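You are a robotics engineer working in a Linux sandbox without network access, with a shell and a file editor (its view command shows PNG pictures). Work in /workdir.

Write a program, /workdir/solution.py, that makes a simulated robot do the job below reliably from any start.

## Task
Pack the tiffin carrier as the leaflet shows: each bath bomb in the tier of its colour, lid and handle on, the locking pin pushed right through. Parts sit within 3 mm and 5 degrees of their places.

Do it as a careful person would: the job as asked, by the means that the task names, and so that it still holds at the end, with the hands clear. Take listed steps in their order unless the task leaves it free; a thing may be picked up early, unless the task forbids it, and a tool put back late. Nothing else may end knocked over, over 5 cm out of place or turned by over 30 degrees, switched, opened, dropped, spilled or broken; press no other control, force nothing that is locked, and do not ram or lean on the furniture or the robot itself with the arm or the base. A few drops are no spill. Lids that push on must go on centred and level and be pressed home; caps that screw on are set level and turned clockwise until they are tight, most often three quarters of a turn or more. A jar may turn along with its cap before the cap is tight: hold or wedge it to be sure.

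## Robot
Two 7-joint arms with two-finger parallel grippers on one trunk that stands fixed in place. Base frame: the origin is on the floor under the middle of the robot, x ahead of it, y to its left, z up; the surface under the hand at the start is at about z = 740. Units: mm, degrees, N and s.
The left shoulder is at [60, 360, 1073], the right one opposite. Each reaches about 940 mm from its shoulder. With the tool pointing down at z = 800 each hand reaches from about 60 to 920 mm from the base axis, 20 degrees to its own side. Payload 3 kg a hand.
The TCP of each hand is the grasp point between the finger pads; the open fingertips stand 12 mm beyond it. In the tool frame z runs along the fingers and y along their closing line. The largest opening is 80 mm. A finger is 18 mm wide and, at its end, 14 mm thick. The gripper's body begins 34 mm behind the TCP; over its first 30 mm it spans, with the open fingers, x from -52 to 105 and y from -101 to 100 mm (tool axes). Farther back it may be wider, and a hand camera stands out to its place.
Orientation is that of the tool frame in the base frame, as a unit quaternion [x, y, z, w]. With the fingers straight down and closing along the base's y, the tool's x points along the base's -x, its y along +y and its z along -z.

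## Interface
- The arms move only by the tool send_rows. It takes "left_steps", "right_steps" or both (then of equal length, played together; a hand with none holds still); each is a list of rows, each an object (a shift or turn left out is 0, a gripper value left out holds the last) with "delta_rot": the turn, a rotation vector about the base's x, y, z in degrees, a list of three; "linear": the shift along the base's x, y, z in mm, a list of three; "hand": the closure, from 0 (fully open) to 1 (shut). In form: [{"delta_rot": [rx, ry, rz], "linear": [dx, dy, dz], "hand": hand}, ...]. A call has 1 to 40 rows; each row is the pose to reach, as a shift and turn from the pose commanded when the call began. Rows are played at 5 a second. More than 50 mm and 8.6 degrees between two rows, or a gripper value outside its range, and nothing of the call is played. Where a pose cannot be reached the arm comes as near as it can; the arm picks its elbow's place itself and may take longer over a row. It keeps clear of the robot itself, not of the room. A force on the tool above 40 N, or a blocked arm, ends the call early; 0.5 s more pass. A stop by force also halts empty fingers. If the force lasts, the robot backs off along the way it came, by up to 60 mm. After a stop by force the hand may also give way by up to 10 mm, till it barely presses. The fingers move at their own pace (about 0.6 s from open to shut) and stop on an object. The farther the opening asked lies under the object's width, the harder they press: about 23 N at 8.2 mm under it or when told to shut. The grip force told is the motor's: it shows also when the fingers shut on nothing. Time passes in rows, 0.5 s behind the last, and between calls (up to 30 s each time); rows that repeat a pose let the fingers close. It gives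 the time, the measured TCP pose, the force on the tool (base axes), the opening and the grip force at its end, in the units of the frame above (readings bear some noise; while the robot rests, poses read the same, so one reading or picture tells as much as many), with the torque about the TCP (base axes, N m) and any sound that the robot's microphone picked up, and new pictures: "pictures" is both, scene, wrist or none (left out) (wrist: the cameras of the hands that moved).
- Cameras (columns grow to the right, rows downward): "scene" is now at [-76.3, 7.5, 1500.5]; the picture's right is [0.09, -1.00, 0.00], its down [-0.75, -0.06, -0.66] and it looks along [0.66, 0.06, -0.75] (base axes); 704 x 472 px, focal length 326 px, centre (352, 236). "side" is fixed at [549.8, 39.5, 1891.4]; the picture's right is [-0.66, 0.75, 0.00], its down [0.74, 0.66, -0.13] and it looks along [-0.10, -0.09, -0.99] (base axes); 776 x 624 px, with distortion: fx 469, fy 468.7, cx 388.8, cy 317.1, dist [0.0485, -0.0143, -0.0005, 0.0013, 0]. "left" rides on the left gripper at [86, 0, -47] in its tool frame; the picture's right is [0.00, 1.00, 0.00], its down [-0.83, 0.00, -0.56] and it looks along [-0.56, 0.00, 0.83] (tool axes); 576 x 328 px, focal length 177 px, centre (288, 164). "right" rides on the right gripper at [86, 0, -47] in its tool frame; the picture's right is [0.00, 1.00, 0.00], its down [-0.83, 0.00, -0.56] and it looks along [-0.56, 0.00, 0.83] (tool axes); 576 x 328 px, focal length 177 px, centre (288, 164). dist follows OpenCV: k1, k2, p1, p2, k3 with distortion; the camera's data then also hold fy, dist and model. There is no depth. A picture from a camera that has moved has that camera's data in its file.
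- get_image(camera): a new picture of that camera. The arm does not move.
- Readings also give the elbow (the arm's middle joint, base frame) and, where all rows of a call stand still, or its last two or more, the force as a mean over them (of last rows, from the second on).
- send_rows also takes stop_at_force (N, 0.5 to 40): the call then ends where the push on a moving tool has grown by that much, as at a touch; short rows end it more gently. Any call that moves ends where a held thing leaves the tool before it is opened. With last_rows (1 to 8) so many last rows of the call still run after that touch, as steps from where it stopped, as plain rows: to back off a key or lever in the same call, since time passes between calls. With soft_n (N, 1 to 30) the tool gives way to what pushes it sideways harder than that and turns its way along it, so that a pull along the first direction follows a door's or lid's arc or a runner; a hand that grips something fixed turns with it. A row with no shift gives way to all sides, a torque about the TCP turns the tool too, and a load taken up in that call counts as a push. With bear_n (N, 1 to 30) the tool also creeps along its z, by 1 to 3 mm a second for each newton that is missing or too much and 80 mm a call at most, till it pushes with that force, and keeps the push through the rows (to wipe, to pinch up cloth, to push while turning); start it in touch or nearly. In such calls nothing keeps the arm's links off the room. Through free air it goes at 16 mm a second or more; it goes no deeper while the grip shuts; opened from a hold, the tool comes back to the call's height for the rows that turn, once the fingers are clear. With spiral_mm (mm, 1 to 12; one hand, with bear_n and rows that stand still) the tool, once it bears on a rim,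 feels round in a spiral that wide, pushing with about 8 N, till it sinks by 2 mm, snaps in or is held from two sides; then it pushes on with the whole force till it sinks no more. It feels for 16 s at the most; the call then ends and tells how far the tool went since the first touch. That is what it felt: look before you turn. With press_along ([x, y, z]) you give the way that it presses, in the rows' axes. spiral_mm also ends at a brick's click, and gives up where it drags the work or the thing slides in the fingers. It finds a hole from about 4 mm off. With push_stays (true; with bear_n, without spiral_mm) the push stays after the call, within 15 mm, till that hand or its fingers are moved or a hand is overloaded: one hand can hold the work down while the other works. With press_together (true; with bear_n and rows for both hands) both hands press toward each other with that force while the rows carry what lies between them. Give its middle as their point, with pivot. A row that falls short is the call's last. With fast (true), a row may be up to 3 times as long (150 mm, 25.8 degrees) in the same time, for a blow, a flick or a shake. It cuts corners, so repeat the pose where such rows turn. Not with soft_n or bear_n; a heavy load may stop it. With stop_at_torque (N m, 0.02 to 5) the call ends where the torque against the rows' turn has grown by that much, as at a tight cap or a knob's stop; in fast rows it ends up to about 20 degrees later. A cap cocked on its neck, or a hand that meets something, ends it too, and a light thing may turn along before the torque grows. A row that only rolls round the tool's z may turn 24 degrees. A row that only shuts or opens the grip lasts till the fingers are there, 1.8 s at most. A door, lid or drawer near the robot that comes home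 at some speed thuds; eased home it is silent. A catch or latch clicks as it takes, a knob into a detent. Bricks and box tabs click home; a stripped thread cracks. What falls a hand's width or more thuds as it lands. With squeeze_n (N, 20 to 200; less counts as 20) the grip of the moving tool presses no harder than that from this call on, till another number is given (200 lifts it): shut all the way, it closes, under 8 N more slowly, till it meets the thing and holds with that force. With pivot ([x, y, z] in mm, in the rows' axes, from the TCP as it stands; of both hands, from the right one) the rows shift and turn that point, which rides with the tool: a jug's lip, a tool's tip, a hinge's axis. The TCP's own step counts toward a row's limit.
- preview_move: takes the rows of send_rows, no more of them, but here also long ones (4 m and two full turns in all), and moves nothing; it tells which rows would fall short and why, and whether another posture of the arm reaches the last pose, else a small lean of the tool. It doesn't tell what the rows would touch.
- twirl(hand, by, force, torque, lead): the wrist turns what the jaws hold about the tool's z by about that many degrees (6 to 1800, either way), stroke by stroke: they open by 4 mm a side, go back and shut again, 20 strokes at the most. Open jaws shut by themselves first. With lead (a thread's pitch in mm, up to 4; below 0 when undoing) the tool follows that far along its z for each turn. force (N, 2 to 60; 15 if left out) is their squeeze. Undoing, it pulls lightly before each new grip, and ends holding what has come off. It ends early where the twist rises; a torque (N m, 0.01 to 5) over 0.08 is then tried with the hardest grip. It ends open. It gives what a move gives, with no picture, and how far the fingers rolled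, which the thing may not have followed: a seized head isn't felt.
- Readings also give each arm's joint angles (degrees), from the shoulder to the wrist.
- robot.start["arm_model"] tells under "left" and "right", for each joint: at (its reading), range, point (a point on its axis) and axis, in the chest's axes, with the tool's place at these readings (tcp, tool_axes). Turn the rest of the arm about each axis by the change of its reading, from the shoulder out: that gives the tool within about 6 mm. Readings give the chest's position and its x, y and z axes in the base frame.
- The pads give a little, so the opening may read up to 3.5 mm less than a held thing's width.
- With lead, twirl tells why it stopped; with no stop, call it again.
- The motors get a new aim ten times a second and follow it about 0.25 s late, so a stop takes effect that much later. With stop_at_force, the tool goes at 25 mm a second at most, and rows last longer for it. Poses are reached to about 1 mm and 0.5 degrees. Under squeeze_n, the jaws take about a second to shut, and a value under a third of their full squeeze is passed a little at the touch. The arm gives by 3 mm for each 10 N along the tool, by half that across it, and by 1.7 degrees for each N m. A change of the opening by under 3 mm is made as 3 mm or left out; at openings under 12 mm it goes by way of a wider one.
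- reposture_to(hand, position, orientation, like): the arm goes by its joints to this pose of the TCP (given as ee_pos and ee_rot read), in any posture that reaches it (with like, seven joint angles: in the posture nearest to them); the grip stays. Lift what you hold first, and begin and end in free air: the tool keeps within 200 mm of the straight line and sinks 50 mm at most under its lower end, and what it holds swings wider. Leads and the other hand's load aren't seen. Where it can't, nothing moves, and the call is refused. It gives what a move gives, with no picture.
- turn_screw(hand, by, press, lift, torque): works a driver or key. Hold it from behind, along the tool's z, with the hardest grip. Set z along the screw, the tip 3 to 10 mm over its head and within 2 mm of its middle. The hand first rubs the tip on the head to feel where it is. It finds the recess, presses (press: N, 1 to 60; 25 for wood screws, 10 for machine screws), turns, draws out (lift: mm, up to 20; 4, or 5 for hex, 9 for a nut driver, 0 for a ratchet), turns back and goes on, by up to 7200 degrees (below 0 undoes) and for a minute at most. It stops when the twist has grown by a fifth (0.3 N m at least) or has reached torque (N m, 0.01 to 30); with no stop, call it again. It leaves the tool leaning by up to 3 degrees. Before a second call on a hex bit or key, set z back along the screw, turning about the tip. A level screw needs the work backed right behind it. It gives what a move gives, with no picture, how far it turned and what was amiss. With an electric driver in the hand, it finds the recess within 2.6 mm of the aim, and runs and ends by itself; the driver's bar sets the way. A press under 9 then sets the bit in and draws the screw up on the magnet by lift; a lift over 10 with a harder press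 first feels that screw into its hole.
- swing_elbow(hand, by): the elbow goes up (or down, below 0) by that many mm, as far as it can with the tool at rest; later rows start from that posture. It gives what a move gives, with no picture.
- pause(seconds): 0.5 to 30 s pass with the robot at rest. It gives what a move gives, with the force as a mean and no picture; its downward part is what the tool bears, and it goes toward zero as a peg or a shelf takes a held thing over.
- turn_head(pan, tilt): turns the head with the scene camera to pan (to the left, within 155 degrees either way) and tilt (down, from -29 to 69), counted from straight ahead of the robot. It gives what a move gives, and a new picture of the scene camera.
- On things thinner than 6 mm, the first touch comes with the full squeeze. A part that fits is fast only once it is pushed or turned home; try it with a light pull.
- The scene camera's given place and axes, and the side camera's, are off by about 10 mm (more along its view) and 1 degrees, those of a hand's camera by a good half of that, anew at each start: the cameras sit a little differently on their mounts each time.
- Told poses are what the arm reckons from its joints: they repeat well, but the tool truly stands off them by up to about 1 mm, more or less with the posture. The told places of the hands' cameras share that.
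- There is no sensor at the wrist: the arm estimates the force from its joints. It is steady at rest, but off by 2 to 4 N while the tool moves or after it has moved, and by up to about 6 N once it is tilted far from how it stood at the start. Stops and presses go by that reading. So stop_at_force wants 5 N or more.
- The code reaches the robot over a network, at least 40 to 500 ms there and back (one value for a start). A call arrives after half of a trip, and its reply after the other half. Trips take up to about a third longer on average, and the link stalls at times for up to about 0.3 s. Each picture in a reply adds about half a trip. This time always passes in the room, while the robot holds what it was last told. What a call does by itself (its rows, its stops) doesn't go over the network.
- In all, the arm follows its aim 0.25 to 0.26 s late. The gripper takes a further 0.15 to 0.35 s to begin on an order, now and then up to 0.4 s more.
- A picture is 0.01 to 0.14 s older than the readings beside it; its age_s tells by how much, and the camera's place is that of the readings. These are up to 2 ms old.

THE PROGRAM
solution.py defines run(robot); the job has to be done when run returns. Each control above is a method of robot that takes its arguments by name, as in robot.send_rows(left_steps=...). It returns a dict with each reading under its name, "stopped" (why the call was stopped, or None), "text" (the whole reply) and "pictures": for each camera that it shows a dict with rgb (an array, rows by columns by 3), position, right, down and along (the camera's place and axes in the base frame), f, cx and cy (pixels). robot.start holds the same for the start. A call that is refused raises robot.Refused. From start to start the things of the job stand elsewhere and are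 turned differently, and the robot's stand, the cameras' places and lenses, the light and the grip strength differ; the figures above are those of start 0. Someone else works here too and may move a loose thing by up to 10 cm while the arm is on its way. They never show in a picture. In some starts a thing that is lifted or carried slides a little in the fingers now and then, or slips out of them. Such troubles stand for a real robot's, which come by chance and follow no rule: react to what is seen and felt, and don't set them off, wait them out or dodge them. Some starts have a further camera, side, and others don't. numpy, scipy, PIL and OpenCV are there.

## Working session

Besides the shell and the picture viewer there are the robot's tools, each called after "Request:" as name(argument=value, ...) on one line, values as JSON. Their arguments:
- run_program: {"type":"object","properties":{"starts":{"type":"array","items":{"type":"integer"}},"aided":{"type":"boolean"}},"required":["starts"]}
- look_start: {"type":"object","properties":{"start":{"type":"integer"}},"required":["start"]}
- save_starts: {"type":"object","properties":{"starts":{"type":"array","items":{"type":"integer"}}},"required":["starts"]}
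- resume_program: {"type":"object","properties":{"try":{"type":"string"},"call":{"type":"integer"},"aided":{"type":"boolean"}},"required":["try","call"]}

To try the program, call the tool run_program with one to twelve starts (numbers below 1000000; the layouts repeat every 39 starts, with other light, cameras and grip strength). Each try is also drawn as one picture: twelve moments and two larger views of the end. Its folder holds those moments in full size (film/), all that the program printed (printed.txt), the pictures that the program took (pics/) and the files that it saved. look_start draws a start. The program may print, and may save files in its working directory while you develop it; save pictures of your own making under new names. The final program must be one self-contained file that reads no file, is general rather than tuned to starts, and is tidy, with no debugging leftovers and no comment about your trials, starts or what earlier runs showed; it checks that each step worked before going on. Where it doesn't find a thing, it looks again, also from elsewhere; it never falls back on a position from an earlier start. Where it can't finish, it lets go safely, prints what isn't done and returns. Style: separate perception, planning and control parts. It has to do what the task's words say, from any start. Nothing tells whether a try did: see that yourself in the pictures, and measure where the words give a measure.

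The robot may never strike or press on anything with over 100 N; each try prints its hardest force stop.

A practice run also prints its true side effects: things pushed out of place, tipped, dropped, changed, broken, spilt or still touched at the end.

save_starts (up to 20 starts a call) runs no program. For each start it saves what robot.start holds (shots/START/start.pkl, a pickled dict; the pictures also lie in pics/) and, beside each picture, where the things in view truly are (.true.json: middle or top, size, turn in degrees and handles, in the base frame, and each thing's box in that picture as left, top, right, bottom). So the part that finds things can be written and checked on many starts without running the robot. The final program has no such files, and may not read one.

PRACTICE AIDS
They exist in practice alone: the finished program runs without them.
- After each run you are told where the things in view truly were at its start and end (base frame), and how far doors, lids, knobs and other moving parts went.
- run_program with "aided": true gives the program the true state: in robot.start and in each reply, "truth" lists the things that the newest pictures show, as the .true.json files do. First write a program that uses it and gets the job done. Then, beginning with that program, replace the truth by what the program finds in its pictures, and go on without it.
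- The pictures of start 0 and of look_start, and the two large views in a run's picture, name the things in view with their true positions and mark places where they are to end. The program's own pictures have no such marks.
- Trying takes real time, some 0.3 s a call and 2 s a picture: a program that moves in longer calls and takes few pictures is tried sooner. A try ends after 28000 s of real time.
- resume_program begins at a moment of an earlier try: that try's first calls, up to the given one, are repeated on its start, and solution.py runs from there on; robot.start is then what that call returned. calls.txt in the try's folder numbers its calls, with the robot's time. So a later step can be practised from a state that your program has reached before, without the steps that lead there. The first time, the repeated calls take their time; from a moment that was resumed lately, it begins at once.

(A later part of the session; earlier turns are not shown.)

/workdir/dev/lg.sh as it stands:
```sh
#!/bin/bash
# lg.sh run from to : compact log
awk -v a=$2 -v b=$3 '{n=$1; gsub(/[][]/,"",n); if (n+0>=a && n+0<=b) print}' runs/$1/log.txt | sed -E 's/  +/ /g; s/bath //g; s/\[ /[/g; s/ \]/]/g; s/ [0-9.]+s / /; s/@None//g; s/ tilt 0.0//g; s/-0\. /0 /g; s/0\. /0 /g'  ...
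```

```bash
cd /workdir; F='slide True\|cpu\|elbow\|left \[\|reposture\|route\| go \|align\| at \|SOUND\|track\|ADVANCE'; dev/lg.sh 053_start164 174 256 "$F" 140 | head -50; python dev/show.py 053_start164 55 57 59 61 raw=1 sc=1.4 cols=4 box=170,0,400,230
```

```text
[174] INJECT 174:tier h78 T7 b7
[174] LOSE green tier {'name': 'green tier', 'centre': [571.0, -138.0, 763.0], 'size': [108.0, 88.0, 38.0], 'yaw': 177.0, 'tilt': 7, 'foot_t
[174] TROUBLE the green tier has left the fingers
[179] FIND [52, 53] green tier 0.8248175182481752 ERR [0.6 1. -4.] 4.7 T7
[180] grip right 16 -> 16.0 0.0
[182] FIND [54] green tier 0.0 ERR [1.9 -0.2 -4.] 0.8 T7
[182] pic [54] green tier [572.9 -138.2 740.] yaw 177.8 sup 0.43/127 ERR [1.9 -0.2 -4.] 0.8 T7
[182] in_tier 54 green tier True [2. 3.] ERR [0.8 0.9 -4.8] T7
[182] TROUBLE an earlier step has come undone
[183] grip right 44 -> 44.0 0.0
[185] FIND [55] green tier 0.0 ERR [1.4 0.6 -4.] 3.2 T7
[185] pic [55] green tier [572.4 -137.4 740.] yaw -179.8 sup 0.38/146 ERR [1.4 0.6 -4.] 3.2 T7
[185] in_tier 55 green tier True [2. 2.5] ERR [0.4 2.1 -4.8] T7
[187] FIND [56] green tier 0.0 ERR [1.3 0.5 -4.] 3.5 T7
[187] pic [55, 56] green tier [572.3 -137.5 740.] yaw -179.5 sup 0.45/276 ERR [1.3 0.5 -4.] 3.5 T7
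[188] STOPPED send_rows stopped in row 6 (right hand): the force on the tool changed by as much as was asked; the 
[188] slide False miss [-1.2 1. -3.7 0.3 0 0.4] F [0.4 -1.1 1.5]
[189] TROUBLE the hand met something on its way to the green bomb
[190] grip right 44 -> 44.0 0.0
[192] FIND [57] green tier 0.0 ERR [0.6 0.5 -4.] 3.4 T7
[192] pic [57] green tier [572.6 -137.5 740.] yaw -179.6 sup 0.34/148 ERR [0.6 0.5 -4.] 3.4 T7
[192] in_tier 57 green tier True [2.5 3.] ERR [0.1 1.5 -4.8] T7
[194] FIND [58] green tier 0.0 ERR [0.7 0.3 -4.] 3.5 T7
[194] pic [57, 58] green tier [572.7 -137.7 740.] yaw -179.5 sup 0.41/280 ERR [0.7 0.3 -4.] 3.5 T7
[196] grip right 51.4 -> 50.2 0.0
[197] STOPPED send_rows stopped in row 2 (right hand): the force on the tool changed by as much as was asked; the 
[197] slide False miss [-0.8 -0.2 -13.9 0.3 0.5 0.1] F [-1.4 -0.3 1.6]
[198] grip right 0 -> 0.0 19.4
[199] grip right 44 -> 44.4 0.0
[200] TROUBLE the fingers missed the green bomb
[201] grip right 44 -> 44.4 0.1
[204] TRUEMOVE handle [722. -224. 782. -140 5.] -> [734. -244. 750 -131. 94.] tool [572.7 -137.2 828.7]
[204] FIND [59] green tier 0.48 ERR [0.1 1.8 -4.] 3.2 T7
[204] pic [59] green tier [573.1 -137.2 740.] yaw -178.8 sup 0.40/145 ERR [0.1 1.8 -4.] 3.2 T7
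[204] in_tier 59 green tier True [8.5 3.] ERR [-0.3 0.6 -3.8] T7
[204] TROUBLE the green bomb has moved
[208] FIND [60, 61] handle 0.8806818181818182 ERR [-0.4 0 -1.2] 0.0 T94
[209] grip right 44 -> 44.4 0.3
[211] pic [62] green tier [572.8 -137. 740.] yaw 179.9 sup 0.45/146 ERR [-0.2 2. -4.] 1.9 T7
[211] in_tier 62 green tier True [7.5 4.] ERR [0.3 0 -3.8] T7
[213] FIND [63] green tier 0.0 ERR [-0.5 1.7 -4.] 2.2 T7
[213] pic [62, 63] green tier [572.5 -137.3 740.] yaw -179.8 sup 0.43/291 ERR [-0.5 1.7 -4.] 2.2 T7
[215] grip right 51.4 -> 50.3 0.0
[216] STOPPED send_rows stopped in row 2 (right hand): the force on the tool changed by as much as was asked; the 
[216] slide False miss [-0.8 -0.7 -11.6 0 0 0.1] F [0.1 0.9 0.4]
[217] grip right 0 -> 0.0 18.7
[218] grip right 44 -> 44.0 0.0
[219] TROUBLE the fingers missed the green bomb
[220] grip left 44 -> 44.4 0.1
[229] pic [64] green tier [567.1 -138.5 740.] yaw 172.8 sup 0.61/128 ERR [-1.9 0.5 -4.] -5.2 T6
```

View /workdir/dev/m0.png

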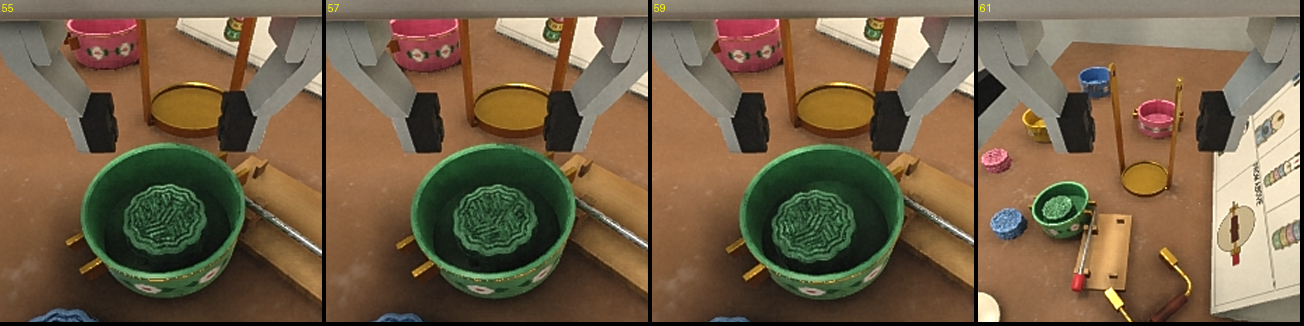

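```bash
cd /workdir && wc -l src/*.py && cat src/g_job.py
```

```text
   188 src/a_geometry.py
   219 src/b_models.py
   196 src/c_perception.py
   389 src/c_scene.py
    81 src/d_kinematics.py
   408 src/e_planning.py
    98 src/f_control.py
   406 src/g_job.py
  1985 total


# ======================================================================================
# The job
# ======================================================================================

GUARD = 8.0  # the force at which a move near other things ends
MOVED = 12.0  # a thing that is this far from where it was expected calls for a new plan
TIGHT = 4.0  # the same for a part in or on another
CAUGHT = 4.5  # a guided part that stays this far behind the hand has caught on something
EASE = 2.0  # how far the hand rises before it lets go of a tier
CLOSE = 230.0  # from farther off a picture doesn't tell whether a part sits right
DELIVERIES = 4  # after so many with one grasp, a part is laid down and taken anew
ATTEMPTS = 28  # for each step
STRETCH = 14  # after so many rows of a route the grip and the posture are checked
SAG = 12.0  # an elbow that has sunk this far is swung up again
TWISTED = 70.0  # an arm that has drifted this far from its planned posture is parked and set anew


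class Packer:
    """Works through the steps, and decides each move from what was last seen and felt."""

    def __init__(self, robot):
        self.rig, self.scene = Rig(robot), Scene()
        self.planner, self.steps = Planner(self.rig, self.scene), leaflet_steps(self.scene)
        self.grasp = None  # by which the part in hand was taken
        self.failures = []  # the hands and grasps that were tried in vain since a part was last taken
        self.deliveries = 0  # begun with that grasp
        self.attempts = Counter()
        self.astray = {}  # things that aren't where they were, each with the point around which to seek it
        self.fallen = set()  # things that have left a hand or a seat
        self.ways = {}  # for each part, the way on which it was last bound for the frame

    # ---- Moving about

    def go(self, hand, tool):
        """Takes the hand to a pose. Gives False if there is no free way."""
        rig, legs = self.rig, self.planner.route(hand, tool)
        if not legs:
            return False
        for stretch in (poses[first:first + STRETCH] for poses in legs for first in range(0, len(poses), STRETCH)):
            arrived, stopped = rig.follow(hand, stretch), rig.reading["stopped"]
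            self.check_hold()
            if (sag := self.planner.twist(hand)[1]) > SAG:
                rig.raise_elbow(hand, sag)
            if not arrived:
                self.planner.kinematics[hand].doubtful.append(tool)
                raise Trouble(f"the {hand} arm didn't get there: {stopped or 'it fell short'}")
        rig.trim(hand, tool)
        return True

    def park(self, hand):
        """Takes the hand up and aside, where its arm has room to untwist."""
        if (self.planner.parked(hand) or self.go(hand, parking(hand))) and self.planner.twist(hand)[0] > TWISTED / 2:
            self.rig.reposture(hand, self.planner.posture(hand, parking(hand)))

    def visit(self, hand, tool):
        """Like go, with the other arm out of the way, and if need be by way of the hand's parking place."""
        self.park(other(hand))
        if self.planner.twist(hand)[0] < TWISTED * (1.5 if self.scene.held() else 1) and self.go(hand, tool):
            return True
        self.park(hand)
        return self.go(hand, tool)

    def placed(self, thing):
        return thing.placed(self.rig.tools)

    def step_of(self, part):
        return next(step for step in self.steps if step.part is part)

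    # ---- Looking

    def pictures(self, lookouts):
        """Yields a picture from each lookout that can be reached."""
        for hand, tool in lookouts:
            if self.visit(hand, tool):
                yield self.rig.view(hand)

    def survey(self):
        """Looks over the table with both hands, finds all things and learns how the cameras sit."""
        scene = self.scene
        for hand in HANDS:
            self.park(hand)
        views = list(self.pictures(self.planner.lookouts()))
        plain = [part for part in (*scene.tiers, *scene.bombs, scene.lid) if scene.find(views, part, least=0.15)]
        scene.fit(views, plain, (6, 4, 2.5, 2), calibrate=True)
        for part in scene.parts:
            if not scene.find(views, part):
                self.astray[part] = self.placed(part)[:3, 3] if part.known else None
        scene.find(views, scene.rest)
        scene.find_leaflet(views)
        for hand in reversed(HANDS):
            views += self.pictures(self.planner.close_ups(hand))
        scene.fit(views, [part for part in scene.parts if part not in self.astray], (4, 2.5, 1.5), calibrate=True)

    def seek(self, part):
        """Looks for a part from one place after another, till the pictures agree on it."""
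        around, views = self.astray[part], []
        for view in self.pictures(self.planner.lookouts(part, around)):
            views.append(view)
            if self.scene.find_again(views, part, around if len(views) < 5 else None, self.ways.get(part)):
                del self.astray[part]
                if part.parent is self.scene.frame:
                    self.inspect_filling(part, view.hand)
                return
        self.attempts[self.due().part] += ATTEMPTS // 4
        raise Trouble(f"the {part} is nowhere to be seen")

    def lose(self, thing, why="isn't where it was"):
        """Notes that a thing has to be sought on the table."""
        last = self.placed(thing)
        self.astray[thing] = np.r_[last[:2, 3], TABLE]
        if thing.parent is not None:
            self.fallen.add(thing)
            thing.parent, thing.pose = None, pose(self.astray[thing]) @ spin(Z, bearing(last[:, 0])) @ thing.stances[0]
        raise Trouble(f"the {thing} {why}")

    def check_hold(self):
        load = self.scene.held()
        if load and not self.rig.holds(load.parent, self.grasp.width):
            self.lose(load, "has left the fingers")

    def measure(self, views, thing):
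        """Measures a thing. If it isn't where it was, it is sought close by; farther off, one picture isn't trusted."""
        scene, lowest = self.scene, thing.lineage[-2]
        if thing in self.fallen and thing in (*scene.bombs, *scene.tiers) and thing.parent is None:
            scene.try_other_face(views, thing)
        share, length = scene.track(views, thing)
        least = SEEN / 2 if thing.overturned else SEEN  # its rim lies in its own shade
        if share >= least or (length < LEAST_OUTLINE and thing.parent is not None):
            return
        last = lowest.pose
        found = scene.find(views[-1:], lowest, last[:3, 3], least=max(SEEN, share + 0.1))
        lowest.pose = min((lowest.pose @ twin for twin in lowest.twins), key=partial(offset, lowest, last))
        if norm((lowest.pose - last)[:3, 3]) > MOVED or (not found and share < FAINT):
            self.lose(lowest)

    def measure_load(self, views):
        """Measures the part in hand, which may have slid or turned. Gives False if it can't be made out."""
        part = self.scene.held()
        share, length = self.scene.track(views, part)
        return share >= SEEN or length < LEAST_OUTLINE or self.scene.find_in_hand(views, part) or share >= FAINT

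    def check_neighbours(self, view):
        """Finds or notes the parts on the table that the picture doesn't show where they were."""
        for part in self.scene.parts:
            if part.known and part.parent is None and part not in self.astray:
                share, length = self.scene.support([view], part, 3)
                if length > 40 and share < SEEN / 2:
                    self.astray[part] = self.placed(part)[:3, 3]

    def check_bomb(self, view, thing):
        """If the thing is a filled tier on the table, makes sure that the bath bomb is still inside."""
        for bomb in [bomb for bomb in self.scene.bombs if bomb.parent is thing and thing.parent is None]:
            if thing.overturned:  # it is taken to lie beneath, till a picture tells otherwise
                bomb.parent, bomb.pose = None, shift(*thing.pose[:2, 3], TABLE)
                self.fallen.add(bomb)
            elif not self.scene.find_in_tier(view, bomb, thing):
                self.lose(bomb, "isn't in its tier")

    # ---- Taking

    def approach(self, step, part, hand, grasp):
        """Brings the open fingers around a part, and corrects their way by sight."""
        rig, expected, views = self.rig, self.placed(part), []
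        standoff = backed_off(expected @ grasp.tool)
        rig.grip(hand, grasp.opening)
        if not self.visit(hand, standoff):
            self.failures.append((hand, grasp))
            raise Trouble(f"there is no free way to the {part}")
        for distance in (30, LAST_STRETCH if grasp.spread else 0):
            views.append(rig.view(hand))
            self.measure(views, part.parent or part)
            if len(views) == 1:
                self.check_neighbours(views[0])
                self.check_bomb(views[0], part.parent or part)
            if offset(part, self.placed(part), expected) > (TIGHT if part.parent else MOVED):
                raise Trouble(f"the {part} has moved")
            if not all(map(self.settled, itertools.takewhile(lambda earlier: earlier is not step, self.steps))):
                raise Trouble("an earlier step has come undone")
            if not rig.slide(hand, backed_off(self.placed(part) @ grasp.tool, distance), GUARD):
                self.failures.append((hand, grasp))
                rig.slide(hand, standoff)
                raise Trouble(f"the hand met something on its way to the {part}")
        if grasp.spread:
            rig.grip(hand, grasp.spread)
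            rig.slide(hand, rig.aims[hand] @ shift(z=LAST_STRETCH), GUARD)

    def pick(self, step):
        rig, choice = self.rig, self.planner.taking(step, self.failures)
        if choice is None:
            self.lose(step.part.lineage[-2], "can't be taken as it seems to lie")
        part, hand, grasp = choice
        self.approach(step, part, hand, grasp)
        rig.grip(hand, 0)
        if not rig.holds(hand, grasp.width):
            self.failures.append((hand, grasp))
            rig.grip(hand, grasp.opening)
            rig.slide(hand, backed_off(rig.aims[hand]))
            raise Trouble(f"the fingers missed the {part}")
        on_target = part.parent is self.scene.frame
        shortfall = (inv(rig.tools[hand]) @ self.placed(part) @ grasp.tool)[2, 3]
        self.grasp, self.failures, self.deliveries, part.parent = grasp, [], 0, hand
        part.pose = part.gripped = shift(z=shortfall) @ inv(grasp.tool)
        if on_target:
            self.withdraw(self.step_of(part))
        else:
            rig.slide(hand, shift(z=LIFT) @ rig.aims[hand])
        self.check_hold()
        self.measure_load([rig.view(hand)])

    # ---- Placing

    def watch(self, step, way):
        """Posts the free hand where its camera makes out the held part, if there is such a place."""
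        mate = other(step.part.parent)
        for post in itertools.islice(self.planner.watch_posts(step, way), 3):
            if self.go(mate, post):
                view = self.rig.view(mate)
                self.check_hold()
                share, length = self.scene.support([view], step.part, 5)
                if share > SEEN and length > LEAST_OUTLINE:
                    return

    def compare(self, step, stroke=None):
        """Measures the held part and its target in the hand's picture, and in the other hand's if that is watching.

        After a guided stroke the target can't be far: the part may at most have dragged it along."""
        self.check_hold()
        part, hand = step.part, step.part.parent
        views = [self.rig.view(camera) for camera in (other(hand), hand) if not self.planner.parked(camera)]
        if step.target and stroke is None:
            self.measure(views, step.target)
        elif step.target:
            self.scene.track(views, step.target, stroke * (1, 1, 0))
        if step.target in self.scene.tiers:  # a bath bomb has no outline against its own tier
            return
        if not self.measure_load(views) and step.target:
            raise Trouble(f"the {part} can't be made out in the hand")
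        if step.target and len(views) > 1:
            self.scene.fit(views, [step.target, part], (2.5, 1.5))
            if self.scene.support(views[:1], part)[0] >= SEEN:
                part.gripped = part.pose

    def align(self, step, stop):
        """Brings the part, which is still free, to a stop of its way."""
        part, hand, rig = step.part, step.part.parent, self.rig
        for leeway in (1, 1, 1.2, 1.5, 2, 2):
            self.compare(step)
            goal = self.planner.goal(step, stop)
            miss = offset(part, self.placed(part), goal)
            if miss < step.tolerance * leeway:
                return
            rig.aims[hand] = rig.tools[hand]
            if miss > MOVED or not rig.slide(hand, goal @ inv(part.pose), GUARD):
                break
        raise Trouble(f"the {part} isn't over its place")

    def insert(self, step, way):
        """Takes the held part along its way to its seat."""
        part, hand, rig, goal = step.part, step.part.parent, self.rig, partial(self.planner.goal, step)
        self.align(step, way[0])
        for stop in way[1:step.free]:
            rig.slide(hand, goal(stop) @ inv(part.pose), GUARD)
            self.align(step, stop)
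        start, tool = goal(way[step.free - 1])[:3, 3], rig.aims[hand]
        strokes = [goal(stop)[:3, 3] - start for stop in way[step.free:]]
        forward = unit(strokes[-1])
        strokes[-1] += step.press * forward
        for stop, stroke, before in zip(way[step.free:], strokes, [0] + strokes):
            rig.slide(hand, pose(stroke) @ tool, GUARD)
            self.compare(step, stroke - before)
            if step.target and (goal(stop) - self.placed(part))[:3, 3] @ forward > CAUGHT:
                raise Trouble(f"the {part} is caught")

    def withdraw(self, step):
        """Draws the held part straight back out of its target."""
        hand = step.part.parent
        self.rig.slide(hand, pose(self.planner.way_out(step)) @ self.rig.aims[hand], 2 * GUARD)

    def let_go(self, step, seat):
        part, hand, rig = step.part, step.part.parent, self.rig
        if part in self.scene.tiers:  # the inner finger opens over the bath bomb, and must not brush it
            rig.slide(hand, shift(z=EASE) @ rig.aims[hand])
        rig.release(hand, self.grasp.release)
        tool = rig.aims[hand]
        if step.target in self.scene.tiers:  # there is so little room that the bomb or the tier may come along
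            rig.slide(hand, backed_off(tool, 12))
            if rig.grip(hand, 40) > 44:
                rig.grip(hand, 0)
                part.pose = part.gripped = inv(self.grasp.tool) @ shift(z=-step.drop)
                raise Trouble(f"the {part} stayed in the fingers")
        part.parent, part.pose = step.target, seat
        rig.slide(hand, backed_off(tool))

    def close_looks(self, hand, thing):
        """Yields pictures of a thing from close by: from where the hand is if that will do, then from other sides."""
        placed = self.placed(thing)
        if norm((self.rig.tools[hand] @ CAMERA - placed)[:3, 3]) < CLOSE:
            yield self.rig.view(hand)
        yield from self.pictures(self.planner.side_views(hand, placed))

    def inspect_stack(self, step, way, hand):
        """Looks whether a part that was let go sits on its seat in the frame, and else where it is."""
        part, scene, views, share = step.part, self.scene, [], 0
        for view in self.close_looks(hand, part):
            views.append(view)
            part.pose = way[-1]
            (self.measure if len(views) > 1 else scene.track)(views, scene.frame)
            share = scene.find_on_way(views, part, way, FAINT)
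            if share and seated(step):
                part.pose = way[-1]
                return
        if share < SEEN:
            self.lose(part)

    def inspect_filling(self, part, hand):
        """For a filled tier or its bath bomb: looks whether that lies in the tier's middle, and else where it is."""
        scene, views, spots = self.scene, [], []
        for bomb in [bomb for bomb in scene.bombs if part in bomb.lineage and bomb.parent in scene.tiers]:
            for view in self.close_looks(hand, bomb):
                views.append(view)
                (self.measure if len(views) > 1 else scene.track)(views, bomb.lineage[-2])
                if scene.find_in_tier(view, bomb, bomb.parent):
                    spots.append(bomb.pose[:3, 3])
                    bomb.pose = pose(np.mean(spots, 0))
                    if seated(self.step_of(bomb)):
                        return
            if not spots:
                self.lose(bomb, "isn't in its tier")

    def deliver(self, step):
        """Takes the held part to its seat, or else to a lay-by on the table; with no step, to any lay-by."""
        part, choice = self.scene.held(), self.planner.putting(step, self.grasp)
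        aim, way = choice or self.planner.putting(None, self.grasp) or (None, None)
        hand = part.parent
        if aim and aim.target is self.scene.frame:
            self.ways[part] = way
        if not (way and self.visit(hand, self.planner.goal(aim, way[0]) @ inv(part.pose))):
            raise Trouble(f"there is no way to put the {part} down")
        if aim.marks and (part is self.scene.pin or self.deliveries > 1):
            self.watch(aim, way)
        try:
            self.insert(aim, way)
        except Trouble:
            if self.scene.held():
                self.withdraw(aim)
            else:
                self.rig.slide(hand, backed_off(self.rig.aims[hand]))
            raise
        self.let_go(aim, shift(z=-aim.drop) @ (aim.ways[0] if part is self.scene.pin and not aim.target else way)[-1])
        if aim.target is None:
            self.measure([self.rig.view(hand)], part)
        elif aim.target is self.scene.frame:
            self.inspect_stack(aim, way, hand)
        self.inspect_filling(part, hand)

    # ---- The whole

    def settled(self, step):
        """Whether to leave a step be. A bath bomb that won't come to its tier's middle is left inside as it is."""
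        part, target = step[:2]
        return seated(step) or (part in self.scene.bombs and part.parent is target and self.attempts[part] > ATTEMPTS / 2)

    def due(self):
        return next((step for step in self.steps if not self.settled(step)), None)

    def advance(self, step):
        load = self.scene.held()
        sought = [thing for thing in self.astray if not load or thing is step.target]
        if sought:
            self.seek(sought[0])
        elif load:
            self.deliveries += 1
            self.deliver(step if load in (step.part, step.target) and self.deliveries <= DELIVERIES else None)
        else:
            self.pick(step)

    def work(self):
        self.survey()
        while (step := self.due()) and self.attempts[step.part] < ATTEMPTS:
            try:
                self.advance(step)
            except Trouble as trouble:
                print(f"Trying anew: {trouble}.")
            self.attempts[step.part] += 1

    def finish(self):
        """Sets down what is still held, and takes both hands clear."""
        for _ in range(3):
            with suppress(Trouble):
                if self.scene.held():
                    self.deliver(None)
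                for hand in HANDS:
                    self.park(hand)


def run(robot):
    packer = Packer(robot)
    try:
        packer.work()
    except Exception as error:  # whatever the cause, nothing is to be left hanging in a hand
        print(f"Giving up: {error}.")
    packer.finish()
    for step in itertools.filterfalse(seated, packer.steps):
        print(f"Not done: the {step.part} isn't in its place.")
```

```bash
cd /workdir && cat src/e_planning.py
```

```text
Step = namedtuple("Step", "part target ways free tolerance press drop marks", defaults=(1.0, 0.0, ()))
Step.__doc__ = """A part goes to its seat on a target (None: the table) along one of the ways, each a list of stops in the
target's frame. At the first stops it is still free, and is aligned within the tolerance; from there it goes straight
on, guided by the target, and is pressed so many mm beyond the last stop, or let go there to drop so many mm.
The marks are the points of the part that a second camera should watch."""
SEATED = (2.7, 3.5)  # mm and degrees
LIFT = 35  # how far a part is first raised
RISES = (0, 20, 45, 90, 150, 220, 300)  # by which a route may run higher than its ends
OFF_CENTRE = 2.5  # with a bath bomb that far from the middle of the pads, the fingers would jam in the tier
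ELBOW_PLAY = 15  # the arm picks its elbow's place itself, so its wrist may stand that far from where it is planned


def ways_along(part, *paths):
    return [[stop @ twin for stop in path] for path in paths for twin in part.twins]


def leaflet_steps(scene):
    """The job's steps in their order."""
    def stacking(part, level):
        # A part is aligned over the uprights, again with its lugs just above their tops, and then goes down between them.
        seat, entry = FRAME_RIM - TIER_FOOT + level * (TIER_RIM - TIER_FOOT), UPRIGHT_TOP - LUG_BOTTOM + 5
        sinking = [shift(z=height) for height in (UPRIGHT_TOP + 14, entry, entry - 15, seat)]
        return Step(part, scene.frame, ways_along(part, sinking), 2, 1.5, marks=[(44, 0, 5), (-44, 0, 5)])

    steps = []
    for level, (bomb, tier) in enumerate(zip(scene.bombs, scene.tiers)):
        drop = BOMB_GRIP / 2  # deeper in the tier the fingers would have no room to open
        lowering = [shift(z=height) for height in (TIER_RIM + 20, TIER_FLOOR + drop)]
        steps += [Step(bomb, tier, ways_along(bomb, lowering), 1, 1.2, 0, drop), stacking(tier, level)]
    capping = [shift(z=height) for height in (UPRIGHT_TOP + 15, UPRIGHT_TOP + 3, UPRIGHT_TOP - 8, HANDLE_SEAT)]
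    depths = (-18, -3, 14, 45, 80, SHAFT)
    threading = [[end @ shift(depth - SHAFT - SOCKET_FACE, 0, UPRIGHT_HOLE) for depth in depths] for end in TWOFOLD]
    sockets, shaft = [X * SOCKET_FACE, X * -SOCKET_FACE], [X * SHAFT * share for share in (0.4, 0.6, 0.8, 1)]
    return steps + [stacking(scene.lid, len(scene.tiers)),
                    Step(scene.handle, scene.frame, ways_along(scene.handle, capping), 2, 1.0, marks=sockets),
                    Step(scene.pin, scene.frame, ways_along(scene.pin, *threading), 1, 0.8, marks=shaft)]


def offset(part, placed, wanted):
    """How far a part is from a pose, in mm at its farthest corner."""
    return norm(carry(placed, part.corners) - carry(wanted, part.corners), axis=1).max()


def seated(step):
    """Whether the step's part lies on its target, on its seat."""
    if step.part.parent is not step.target:
        return False
    misses = np.array([difference(step.part.pose @ shift(z=step.drop), way[-1]) for way in step.ways])
    if len(step.part.twins) > 2:  # a turn about its own axis makes no odds
        axis = difference(step.part.twins[1], step.part.twins[0])[3:]
        misses[:, 3:] = np.cross(misses[:, 3:], unit(axis))
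    return (norm(misses.reshape(-1, 2, 3), axis=2) < SEATED).all(1).any()


def parking(hand):
    return from_above((400, 430 if hand == "left" else -430, 1330))


def survey_poses(hand):
    side = 1 if hand == "left" else -1
    spots = ((400, 330, 0), (520, 400, -70), (620, 200, -170), (540, 80, -90), (440, 40, 10), (520, 130, 80))
    return [from_above((x, side * y, TABLE + 320), side * yaw) for x, y, yaw in spots]


def facing(point, yaw, tilt, distance):
    """The tool's pose from which its camera looks at a point, along that bearing."""
    tool = from_above((0, 0, 0), yaw, tilt)
    return pose(point - carry(tool @ CAMERA, Z * distance)) @ tool


def other(hand):
    return HANDS[hand == "left"]


def backed_off(tool, distance=55):
    return tool @ shift(z=-distance)


def label(tool):
    return (tool.round(2) + 0.0).tobytes()


class Room:
    """A snapshot of all that one arm has to keep clear of."""

    def __init__(self, kinematics, points, other_arm):
        self.kinematics, self.points = kinematics, points.T.copy()
        centres, radii = other_arm
        self.other_centres, self.other_radii = centres.reshape(-1, 3), np.tile(radii, len(centres))
        self.tall_points = points[points[:, 2] > TABLE + 60][::3]
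        self.postures, self.ratings = {}, {}

    def gap(self, solids, frames, enough=30.0, least=-np.inf):
        """The smallest distance to the table or a thing, up to enough. It ends early once that falls under least."""
        corners, result = np.vstack([solid.corners for solid in solids]), enough
        for frame in frames:
            outline = carry(frame, corners)
            result = min(result, outline[:, 2].min() - TABLE)
            near = frame[:3, :3].T @ (within(self.points, outline, result) - frame[:3, 3:])
            for solid in solids if near.size else ():
                result = solid.distance(within(near, solid.corners, result).T).min(initial=result)
            if result < least:
                break
        return result

    def link_gap(self, joints):
        """The smallest distance of the links to the other arm and to tall things, and of the hand to its column."""
        arm = self.kinematics
        centres, radii = arm.spheres(joints)

        def gap(links, others, other_radii):
            return (norm(centres[:, links, None] - others, axis=-1) - radii[links, None] - other_radii).min(initial=np.inf)

        return min(gap(arm.MOVING, self.other_centres, self.other_radii), gap(arm.FOREARM, self.tall_points, ELBOW_PLAY),
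                   gap(arm.HAND, centres[:, None, arm.COLUMN], radii[arm.COLUMN]))

    def crowding(self, tool, joints, opening):
        """A cost for how little room the hand and the arm have at a pose; infinite if they touch anything."""
        key = label(tool), opening
        if key not in self.ratings:
            gaps = np.array([self.gap(fingers(opening), [tool]), self.gap(PALM, [tool]) - 3, self.link_gap(joints) - 5])
            self.ratings[key] = np.inf if gaps.min() <= 0 else np.clip(1 - gaps / (8, 20, 30), 0, 1) ** 2 @ (3, 5, 3)
        return self.ratings[key]

    def best(self, options):
        """Rates options of (handicap, tool poses, openings). Gives the cheapest one's index and its cost."""
        labels = [[label(tool) for tool in tools] for _, tools, _ in options]
        unsolved = {key: tool for keys, option in zip(labels, options) for key, tool in zip(keys, option[1])
                    if key not in self.postures}
        if unsolved:
            targets = np.array(list(unsolved.values()))
            joints, strain = self.kinematics.solve(targets)
            self.postures.update(zip(unsolved, np.column_stack([joints, strain + self.kinematics.doubts(targets)])))
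        postures = [np.array([self.postures[key] for key in keys]) for keys in labels]
        floors = [option[0] + rows[:, 7].max() + rows[:, 7].mean() + np.ptp(rows[:, 6]) / 180
                  for option, rows in zip(options, postures)]
        choice, cost = None, np.inf
        for index in np.argsort(floors):
            if floors[index] >= cost:
                break
            worst = 0.0
            for tool, joints, opening in zip(options[index][1], postures[index][:, :7], options[index][2]):
                worst = max(worst, self.crowding(tool, joints, opening))
                if floors[index] + worst >= cost:
                    break
            else:
                choice, cost = index, floors[index] + worst
        return choice, cost

    def reachable(self, poses):
        joints, strain = self.kinematics.solve(poses)
        return np.isfinite(strain).all() and np.abs(np.diff(joints, axis=0)).max(initial=0) < 40 and self.link_gap(joints) > 0

    def route(self, start, end, solids, courses, hazard):
        """Legs that lead straight up, across and straight down, at the least cost in effort, hazard and closeness to things.

        A course is an effort, the two rises and the points on the way across. Gives None if all are barred."""
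        lowest = min(0.0, self.gap(solids, [start]) - 1, self.gap(solids, [end]) - 1)

        @lru_cache(None)
        def vertical(at_end, rise):
            foot = end if at_end else start
            poses = leg(foot, shift(z=rise) @ foot)
            return not rise or (self.gap(solids, poses, 1, lowest) >= lowest and self.reachable(poses))

        best, cost = None, np.inf
        for (effort, up, down, via), winding in itertools.product(sorted(courses), (0, 1)):
            if effort >= cost:
                break
            top_start, top_end = shift(z=up) @ start, shift(z=down) @ end
            across = leg(top_start, top_end, 25 if via else 35, winding, via)
            effort += 50 * winding + hazard(across)
            if effort < cost and vertical(False, up) and vertical(True, down):
                least = max(5, 30 - 5.8 * (cost - effort) ** (1 / 6))
                gap = self.gap(solids, [top_end, top_start] + across, 30, least)
                if gap > least and self.reachable([top_start] + across):
                    best = [leg(start, top_start)] * bool(up) + [across] + [leg(top_end, end)] * bool(down)
                    cost = effort + ((30 - gap) / 5.8) ** 6
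        return best


class Planner:
    """Chooses viewpoints and routes from the robot's readings and the scene as it is believed to be."""

    def __init__(self, rig, scene):
        self.rig, self.scene = rig, scene
        chest = pose(rig.reading["chest position"], np.transpose(rig.reading["chest axes"]))
        self.kinematics = {hand: Kinematics(rig.arm_model[hand], chest) for hand in HANDS}

    def posture(self, hand, tool):
        return self.kinematics[hand].solve([tool])[0][0]

    def twist(self, hand):
        """By how many degrees the arm has drifted from the posture that is planned with, and by how many mm its elbow sank."""
        arm, joints, planned = self.kinematics[hand], self.rig.joints(hand), self.posture(hand, self.rig.tools[hand])
        return np.abs(planned - joints).max(), arm.elbow_height(planned) - arm.elbow_height(joints)

    def obstacles(self, without):
        """Points on all things but those that the given thing or hand carries."""
        clouds = [carry(thing.placed(self.rig.tools), thing.cloud) for thing in self.scene.known() if without not in thing.lineage]
        return np.vstack([np.zeros((0, 3))] + clouds)

    def parked(self, hand):
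        return self.rig.miss(hand, parking(hand))[0] < 10

    def room(self, hand, without=None, parked=True):
        """What the hand has to keep clear of, with the other arm parked or where it is."""
        mate = other(hand)
        joints = self.posture(mate, parking(mate)) if parked and not self.parked(mate) else self.rig.joints(mate)
        return Room(self.kinematics[hand], self.obstacles(without or hand), self.kinematics[mate].spheres(joints))

    def route(self, hand, end):
        """The legs that take the hand to a pose.

        A load is carried low, and so rather round the frame than over it, and not where it could roll off the table."""
        start, solids, load = self.rig.tools[hand], hand_solids(self.rig.openings[hand]), self.scene.held()
        courses, floor = [(up, down, ()) for up, down in itertools.product(RISES, repeat=2)], np.inf
        loaded = load and load.parent == hand
        if loaded:
            solids = solids + [Solid("load", carry(load.pose, load.corners))]
            floor = TABLE + start[2, 3] - carry(start @ load.pose, load.corners)[:, 2].min()
            ring = [(self.scene.frame.pose @ spin(Z, yaw) @ shift(radius))[:2, 3]
                    for yaw in range(0, 360, 30) for radius in (170, 260)]
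            courses += [(up, down, ((*spot, start[2, 3] + up),))
                        for up, down, spot in itertools.product(RISES[:3], RISES[:3], ring)]

        def effort(up, down, via):
            corners = np.array([start[:3, 3], start[:3, 3] + Z * up, *via, end[:3, 3] + Z * down, end[:3, 3]])
            falls = (np.maximum(corners[:, 2] - floor, 0) / 100) ** 2
            return norm(np.diff(corners, axis=0), axis=1) @ (0.3 + (falls[1:] + falls[:-1]) / 2) + up / 10 + down / 10

        def hazard(tools):
            inland = (np.array(tools) @ load.pose @ (*load.middle, 1))[:, 0] - NEAR_EDGE if loaded else np.inf
            return 75 * np.sum(np.clip(1 - inland / 140, 0, 2) ** 2)

        rated = [(effort(*course), *course) for course in courses]
        return self.room(hand, parked=False).route(start, end, solids, rated, hazard)

    def goal(self, step, stop):
        """Where the part is at a stop, in the base frame."""
        return stop if step.target is None else step.target.placed(self.rig.tools) @ stop

    def way_out(self, step):
        """The shift that draws the part straight back from its target, to some way behind its last free stop."""
        placed = step.part.placed(self.rig.tools)
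        way = min(step.ways, key=lambda way: offset(step.part, placed, self.goal(step, way[-1])))
        free, seat = (self.goal(step, way[index])[:3, 3] for index in (step.free - 1, -1))
        return unit(free - seat) * max(0, (free - placed[:3, 3]) @ unit(free - seat) + 11)

    def taking(self, step, failures):
        """What to take next for the step, with which hand and how. If the step's target stands badly, it is that.

        A hand that keeps failing is used only if the other can't help."""
        fresh = tuple(hand for hand in HANDS if sum(hand == tried for tried, _ in failures) < 3) or HANDS
        parts = (step.part, step.target) if step.target.standing else (step.target,)
        for hands, part in itertools.product(dict.fromkeys((fresh, HANDS)), parts):
            handling = Handling(self, step, part)
            for aim in handling.aims() if part.grasps else ():
                choice = handling.grasp_for(aim, hands, [grasp for _, grasp in failures])
                if choice:
                    return part, *choice
        return None

    def putting(self, step, grasp):
        """Where to put the part in hand for the step, or with no step just anywhere, and along which way."""
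        handling = Handling(self, step, self.scene.held())
        for aim in handling.aims() if step else handling.lay_bys():
            way = handling.way_for(aim, grasp)
            if way:
                return aim, way
        return None

    def viewpoints(self, hands, point, yaws, tilts, distances):
        """Yields hands and poses that look at a point along about these bearings. Earlier values are preferred."""
        for hand in hands:
            room = self.room(hand)
            for yaw in yaws:
                choices = itertools.product(*map(enumerate, ((0, 30, -30, 60, -60), tilts, distances)))
                options = [(i / 2 + j + 1.5 * k, [facing(point, yaw + turn, tilt, distance)], [80])
                           for (i, turn), (j, tilt), (k, distance) in choices]
                index = room.best(options)[0]
                if index is not None:
                    yield hand, options[index][1][0]

    def close_ups(self, hand):
        """Yields poses for pictures from close by: of two plain parts, each from two sides."""
        scene, handy = self.scene, (500, 200 if hand == "left" else -200, TABLE)
        points = [carry(part.pose, Z * 20) for part in (*scene.tiers, scene.lid, scene.bombs[0]) if part.known]
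        for point in sorted(points, key=lambda point: norm(point - handy))[:2]:
            yield from self.viewpoints([hand], point, (-70, 70), (0, 15), (125, 150, 200))

    def side_views(self, hand, placed):
        """Yields poses from which to look at a part's long sides, slantwise from above."""
        yaws = [bearing(placed[:, 0]) + turn for turn in (70, -70, 140, -140)]
        yield from itertools.islice(self.viewpoints([hand], placed[:3, 3], yaws, (10, 25, 0), (170, 210, 260)), 3)

    def watch_posts(self, step, way):
        """Yields poses from which the other hand sees the step's marks across the plane of the pads, against the table."""
        rig, hand, leaflet = self.rig, step.part.parent, self.scene.leaflet
        first, last = (self.goal(step, stop) for stop in (way[0], way[-1]))
        centres, radii = self.kinematics[hand].spheres(rig.joints(hand))
        swept = np.vstack([centres + share * (last - first)[:3, 3] for share in (0, 0.5, 1)])
        room, options = Room(self.kinematics[other(hand)], self.obstacles(step.part), (swept, radii)), []
        screens = [solid.at(rig.tools[hand]) for solid in hand_solids(rig.openings[hand])]
        screens += [solid.at(leaflet.pose) for solid in leaflet.solids if leaflet.known]
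        marks = carry(first, step.marks)
        for yaw, tilt, distance in itertools.product(range(0, 360, 20), (0, 15, 30), (170, 220, 280)):
            tool = facing(marks.mean(0), yaw, tilt, distance)
            *_, along, eye = (tool @ CAMERA)[:3].T
            rays, across = unit(marks - eye), abs(along @ rig.tools[hand][:3, 1])
            screened = np.isfinite([solid.first_hit(eye, rays) for solid in screens]).any(0).mean()
            off_table = (eye[0] + (TABLE - eye[2]) * rays[:, 0] / rays[:, 2] < NEAR_EDGE).mean()
            if across > 0.35:
                options.append((distance / across / 40 + 15 * screened + 5 * off_table, [tool], [round(rig.openings[other(hand)])]))
        while (index := room.best(options)[0]) is not None:
            yield (tool := options[index][1][0])
            options = [option for option in options if angle_between(option[1][0][:3, 1], tool[:3, 1]) > 30]

    def lookouts(self, part=None, point=None):
        """Yields hands and poses from which to seek a part: around the point if there is one, then over all the table.

        While a hand holds something, only that hand looks. Near the frame it stays above all that may stand there unseen."""
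        scene, load = self.scene, self.scene.held()
        hands = [load.parent] if load else HANDS if point is None or point[1] > 0 else HANDS[::-1]
        if point is not None:
            if part not in scene.bombs and scene.frame.known and norm(point - scene.frame.pose[:3, 3]) < 230:
                point = point + Z * 120
            yield from self.viewpoints(hands, point, (0, 100, -100), (0,), (240, 300, 380))
        for hand in hands:
            for tool in survey_poses(hand):
                yield hand, tool


class Handling:
    """Weighs how a part can be taken and put down for a step: on its seat, or first on a lay-by on the table."""

    def __init__(self, planner, step, part):
        self.planner, self.step, self.part = planner, step, part
        self.rooms = {hand: planner.room(hand, part) for hand in HANDS}

    def placing(self, aim, way, grip, grasp):
        """The tool's poses and openings that take the part, held so, along a way and let go of it."""
        tools = [self.planner.goal(aim, stop) @ grip for stop in way]
        widths = [round(grasp.width)] * len(tools) + [round(grasp.width + grasp.release)] * 2
        return tools + [tools[-1], backed_off(tools[-1])], widths

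    def grasp_for(self, aim, hands=HANDS, failed=()):
        """The hand and the grasp with which the part is best taken for the aim; None if there is none."""
        placed, options, grasps = self.part.placed(self.planner.rig.tools), [], []
        for grasp in grasps_in_tier(self.part) if self.part.parent in self.planner.scene.tiers else self.part.grasps:
            tool = placed @ grasp.tool
            if tool[2, 2] < -0.4 and min(carry(tool, solid.corners)[:, 2].min() for solid in hand_solids(grasp.opening)) > TABLE:
                taking = [tool, backed_off(tool), shift(z=LIFT) @ tool]
                handicap = grasp.cost + 5 * sum(tried is grasp for tried in failed)
                for way in aim.ways:
                    tools, openings = self.placing(aim, way, grasp.tool, grasp)
                    options.append((handicap, taking + tools, [round(grasp.opening)] * 3 + openings))
                    grasps.append(grasp)
        choices = {hand: self.rooms[hand].best(options) for hand in hands}
        hand = min(hands, key=lambda hand: choices[hand][1])
        return None if choices[hand][0] is None else (hand, grasps[choices[hand][0]])

    def way_for(self, aim, grasp):
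        """The best way for the part as it now sits in the hand; None if there is none."""
        hand, options = self.part.parent, []
        if aim.target in self.planner.scene.tiers and abs(self.part.pose[0, 3]) > OFF_CENTRE:
            return None
        for way in aim.ways:
            tools, openings = self.placing(aim, way, inv(self.part.pose), grasp)
            turn = norm(difference(tools[0], self.planner.rig.tools[hand])[3:])
            options.append((turn / 180, tools, [max(0, opening - 5) for opening in openings]))
        index = self.rooms[hand].best(options)[0]
        return None if index is None else aim.ways[index]

    def lay_bys(self):
        """Yields aims that set the part down on free spots of the table, those between the two arms first."""
        part, spots = self.part, np.mgrid[340:700:20, -300:301:20].reshape(2, -1).T
        room = KDTree(self.planner.obstacles(part)[::5, :2]).query(spots)[0] - norm(part.corners - part.middle, axis=1).max()
        costs = np.where(room > 20, norm((spots - (480, 0)) / (2, 1), axis=1) - 3 * np.minimum(room, 70), np.inf)
        yaws = range(0, 1 if part.twins is ROUND else 180 if part.twins is TWOFOLD else 360, 45)
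        drops = (0, 10) if part is self.planner.scene.pin else (0,)  # the fingers may reach below the pin
        for _ in range(8):
            if np.isinf(costs.min()):
                return
            spot = spots[costs.argmin()]
            costs[norm(spots - spot, axis=1) < 70] = np.inf
            for drop, stance, yaw in itertools.product(drops, part.topples if part.overturned else part.stances, yaws):
                turned = spin(Z, yaw) @ stance
                placed = shift(*(spot - carry(turned, part.middle)[:2]), TABLE + drop) @ turned
                yield Step(part, None, ways_along(part, [shift(z=LIFT) @ placed, placed]), 1, 3, 0, drop)

    def serves(self, lay_by):
        """Whether the step could be done with the part, which may be the step's target, on that lay-by."""
        step, part, before = self.step, self.part, (self.part.parent, self.part.pose)
        part.parent, part.pose = None, shift(z=-lay_by.drop) @ lay_by.ways[0][-1]
        handling = self if part is step.part else Handling(self.planner, step, step.part)
        choice = handling.grasp_for(step)
        part.parent, part.pose = before
        return choice is not None

    def aims(self):
        if self.part is self.step.part:
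            yield self.step
        if not self.part.overturned:
            yield from filter(self.serves, self.lay_bys())
        if self.part is self.step.target and not self.part.standing:
            yield from self.lay_bys()
```

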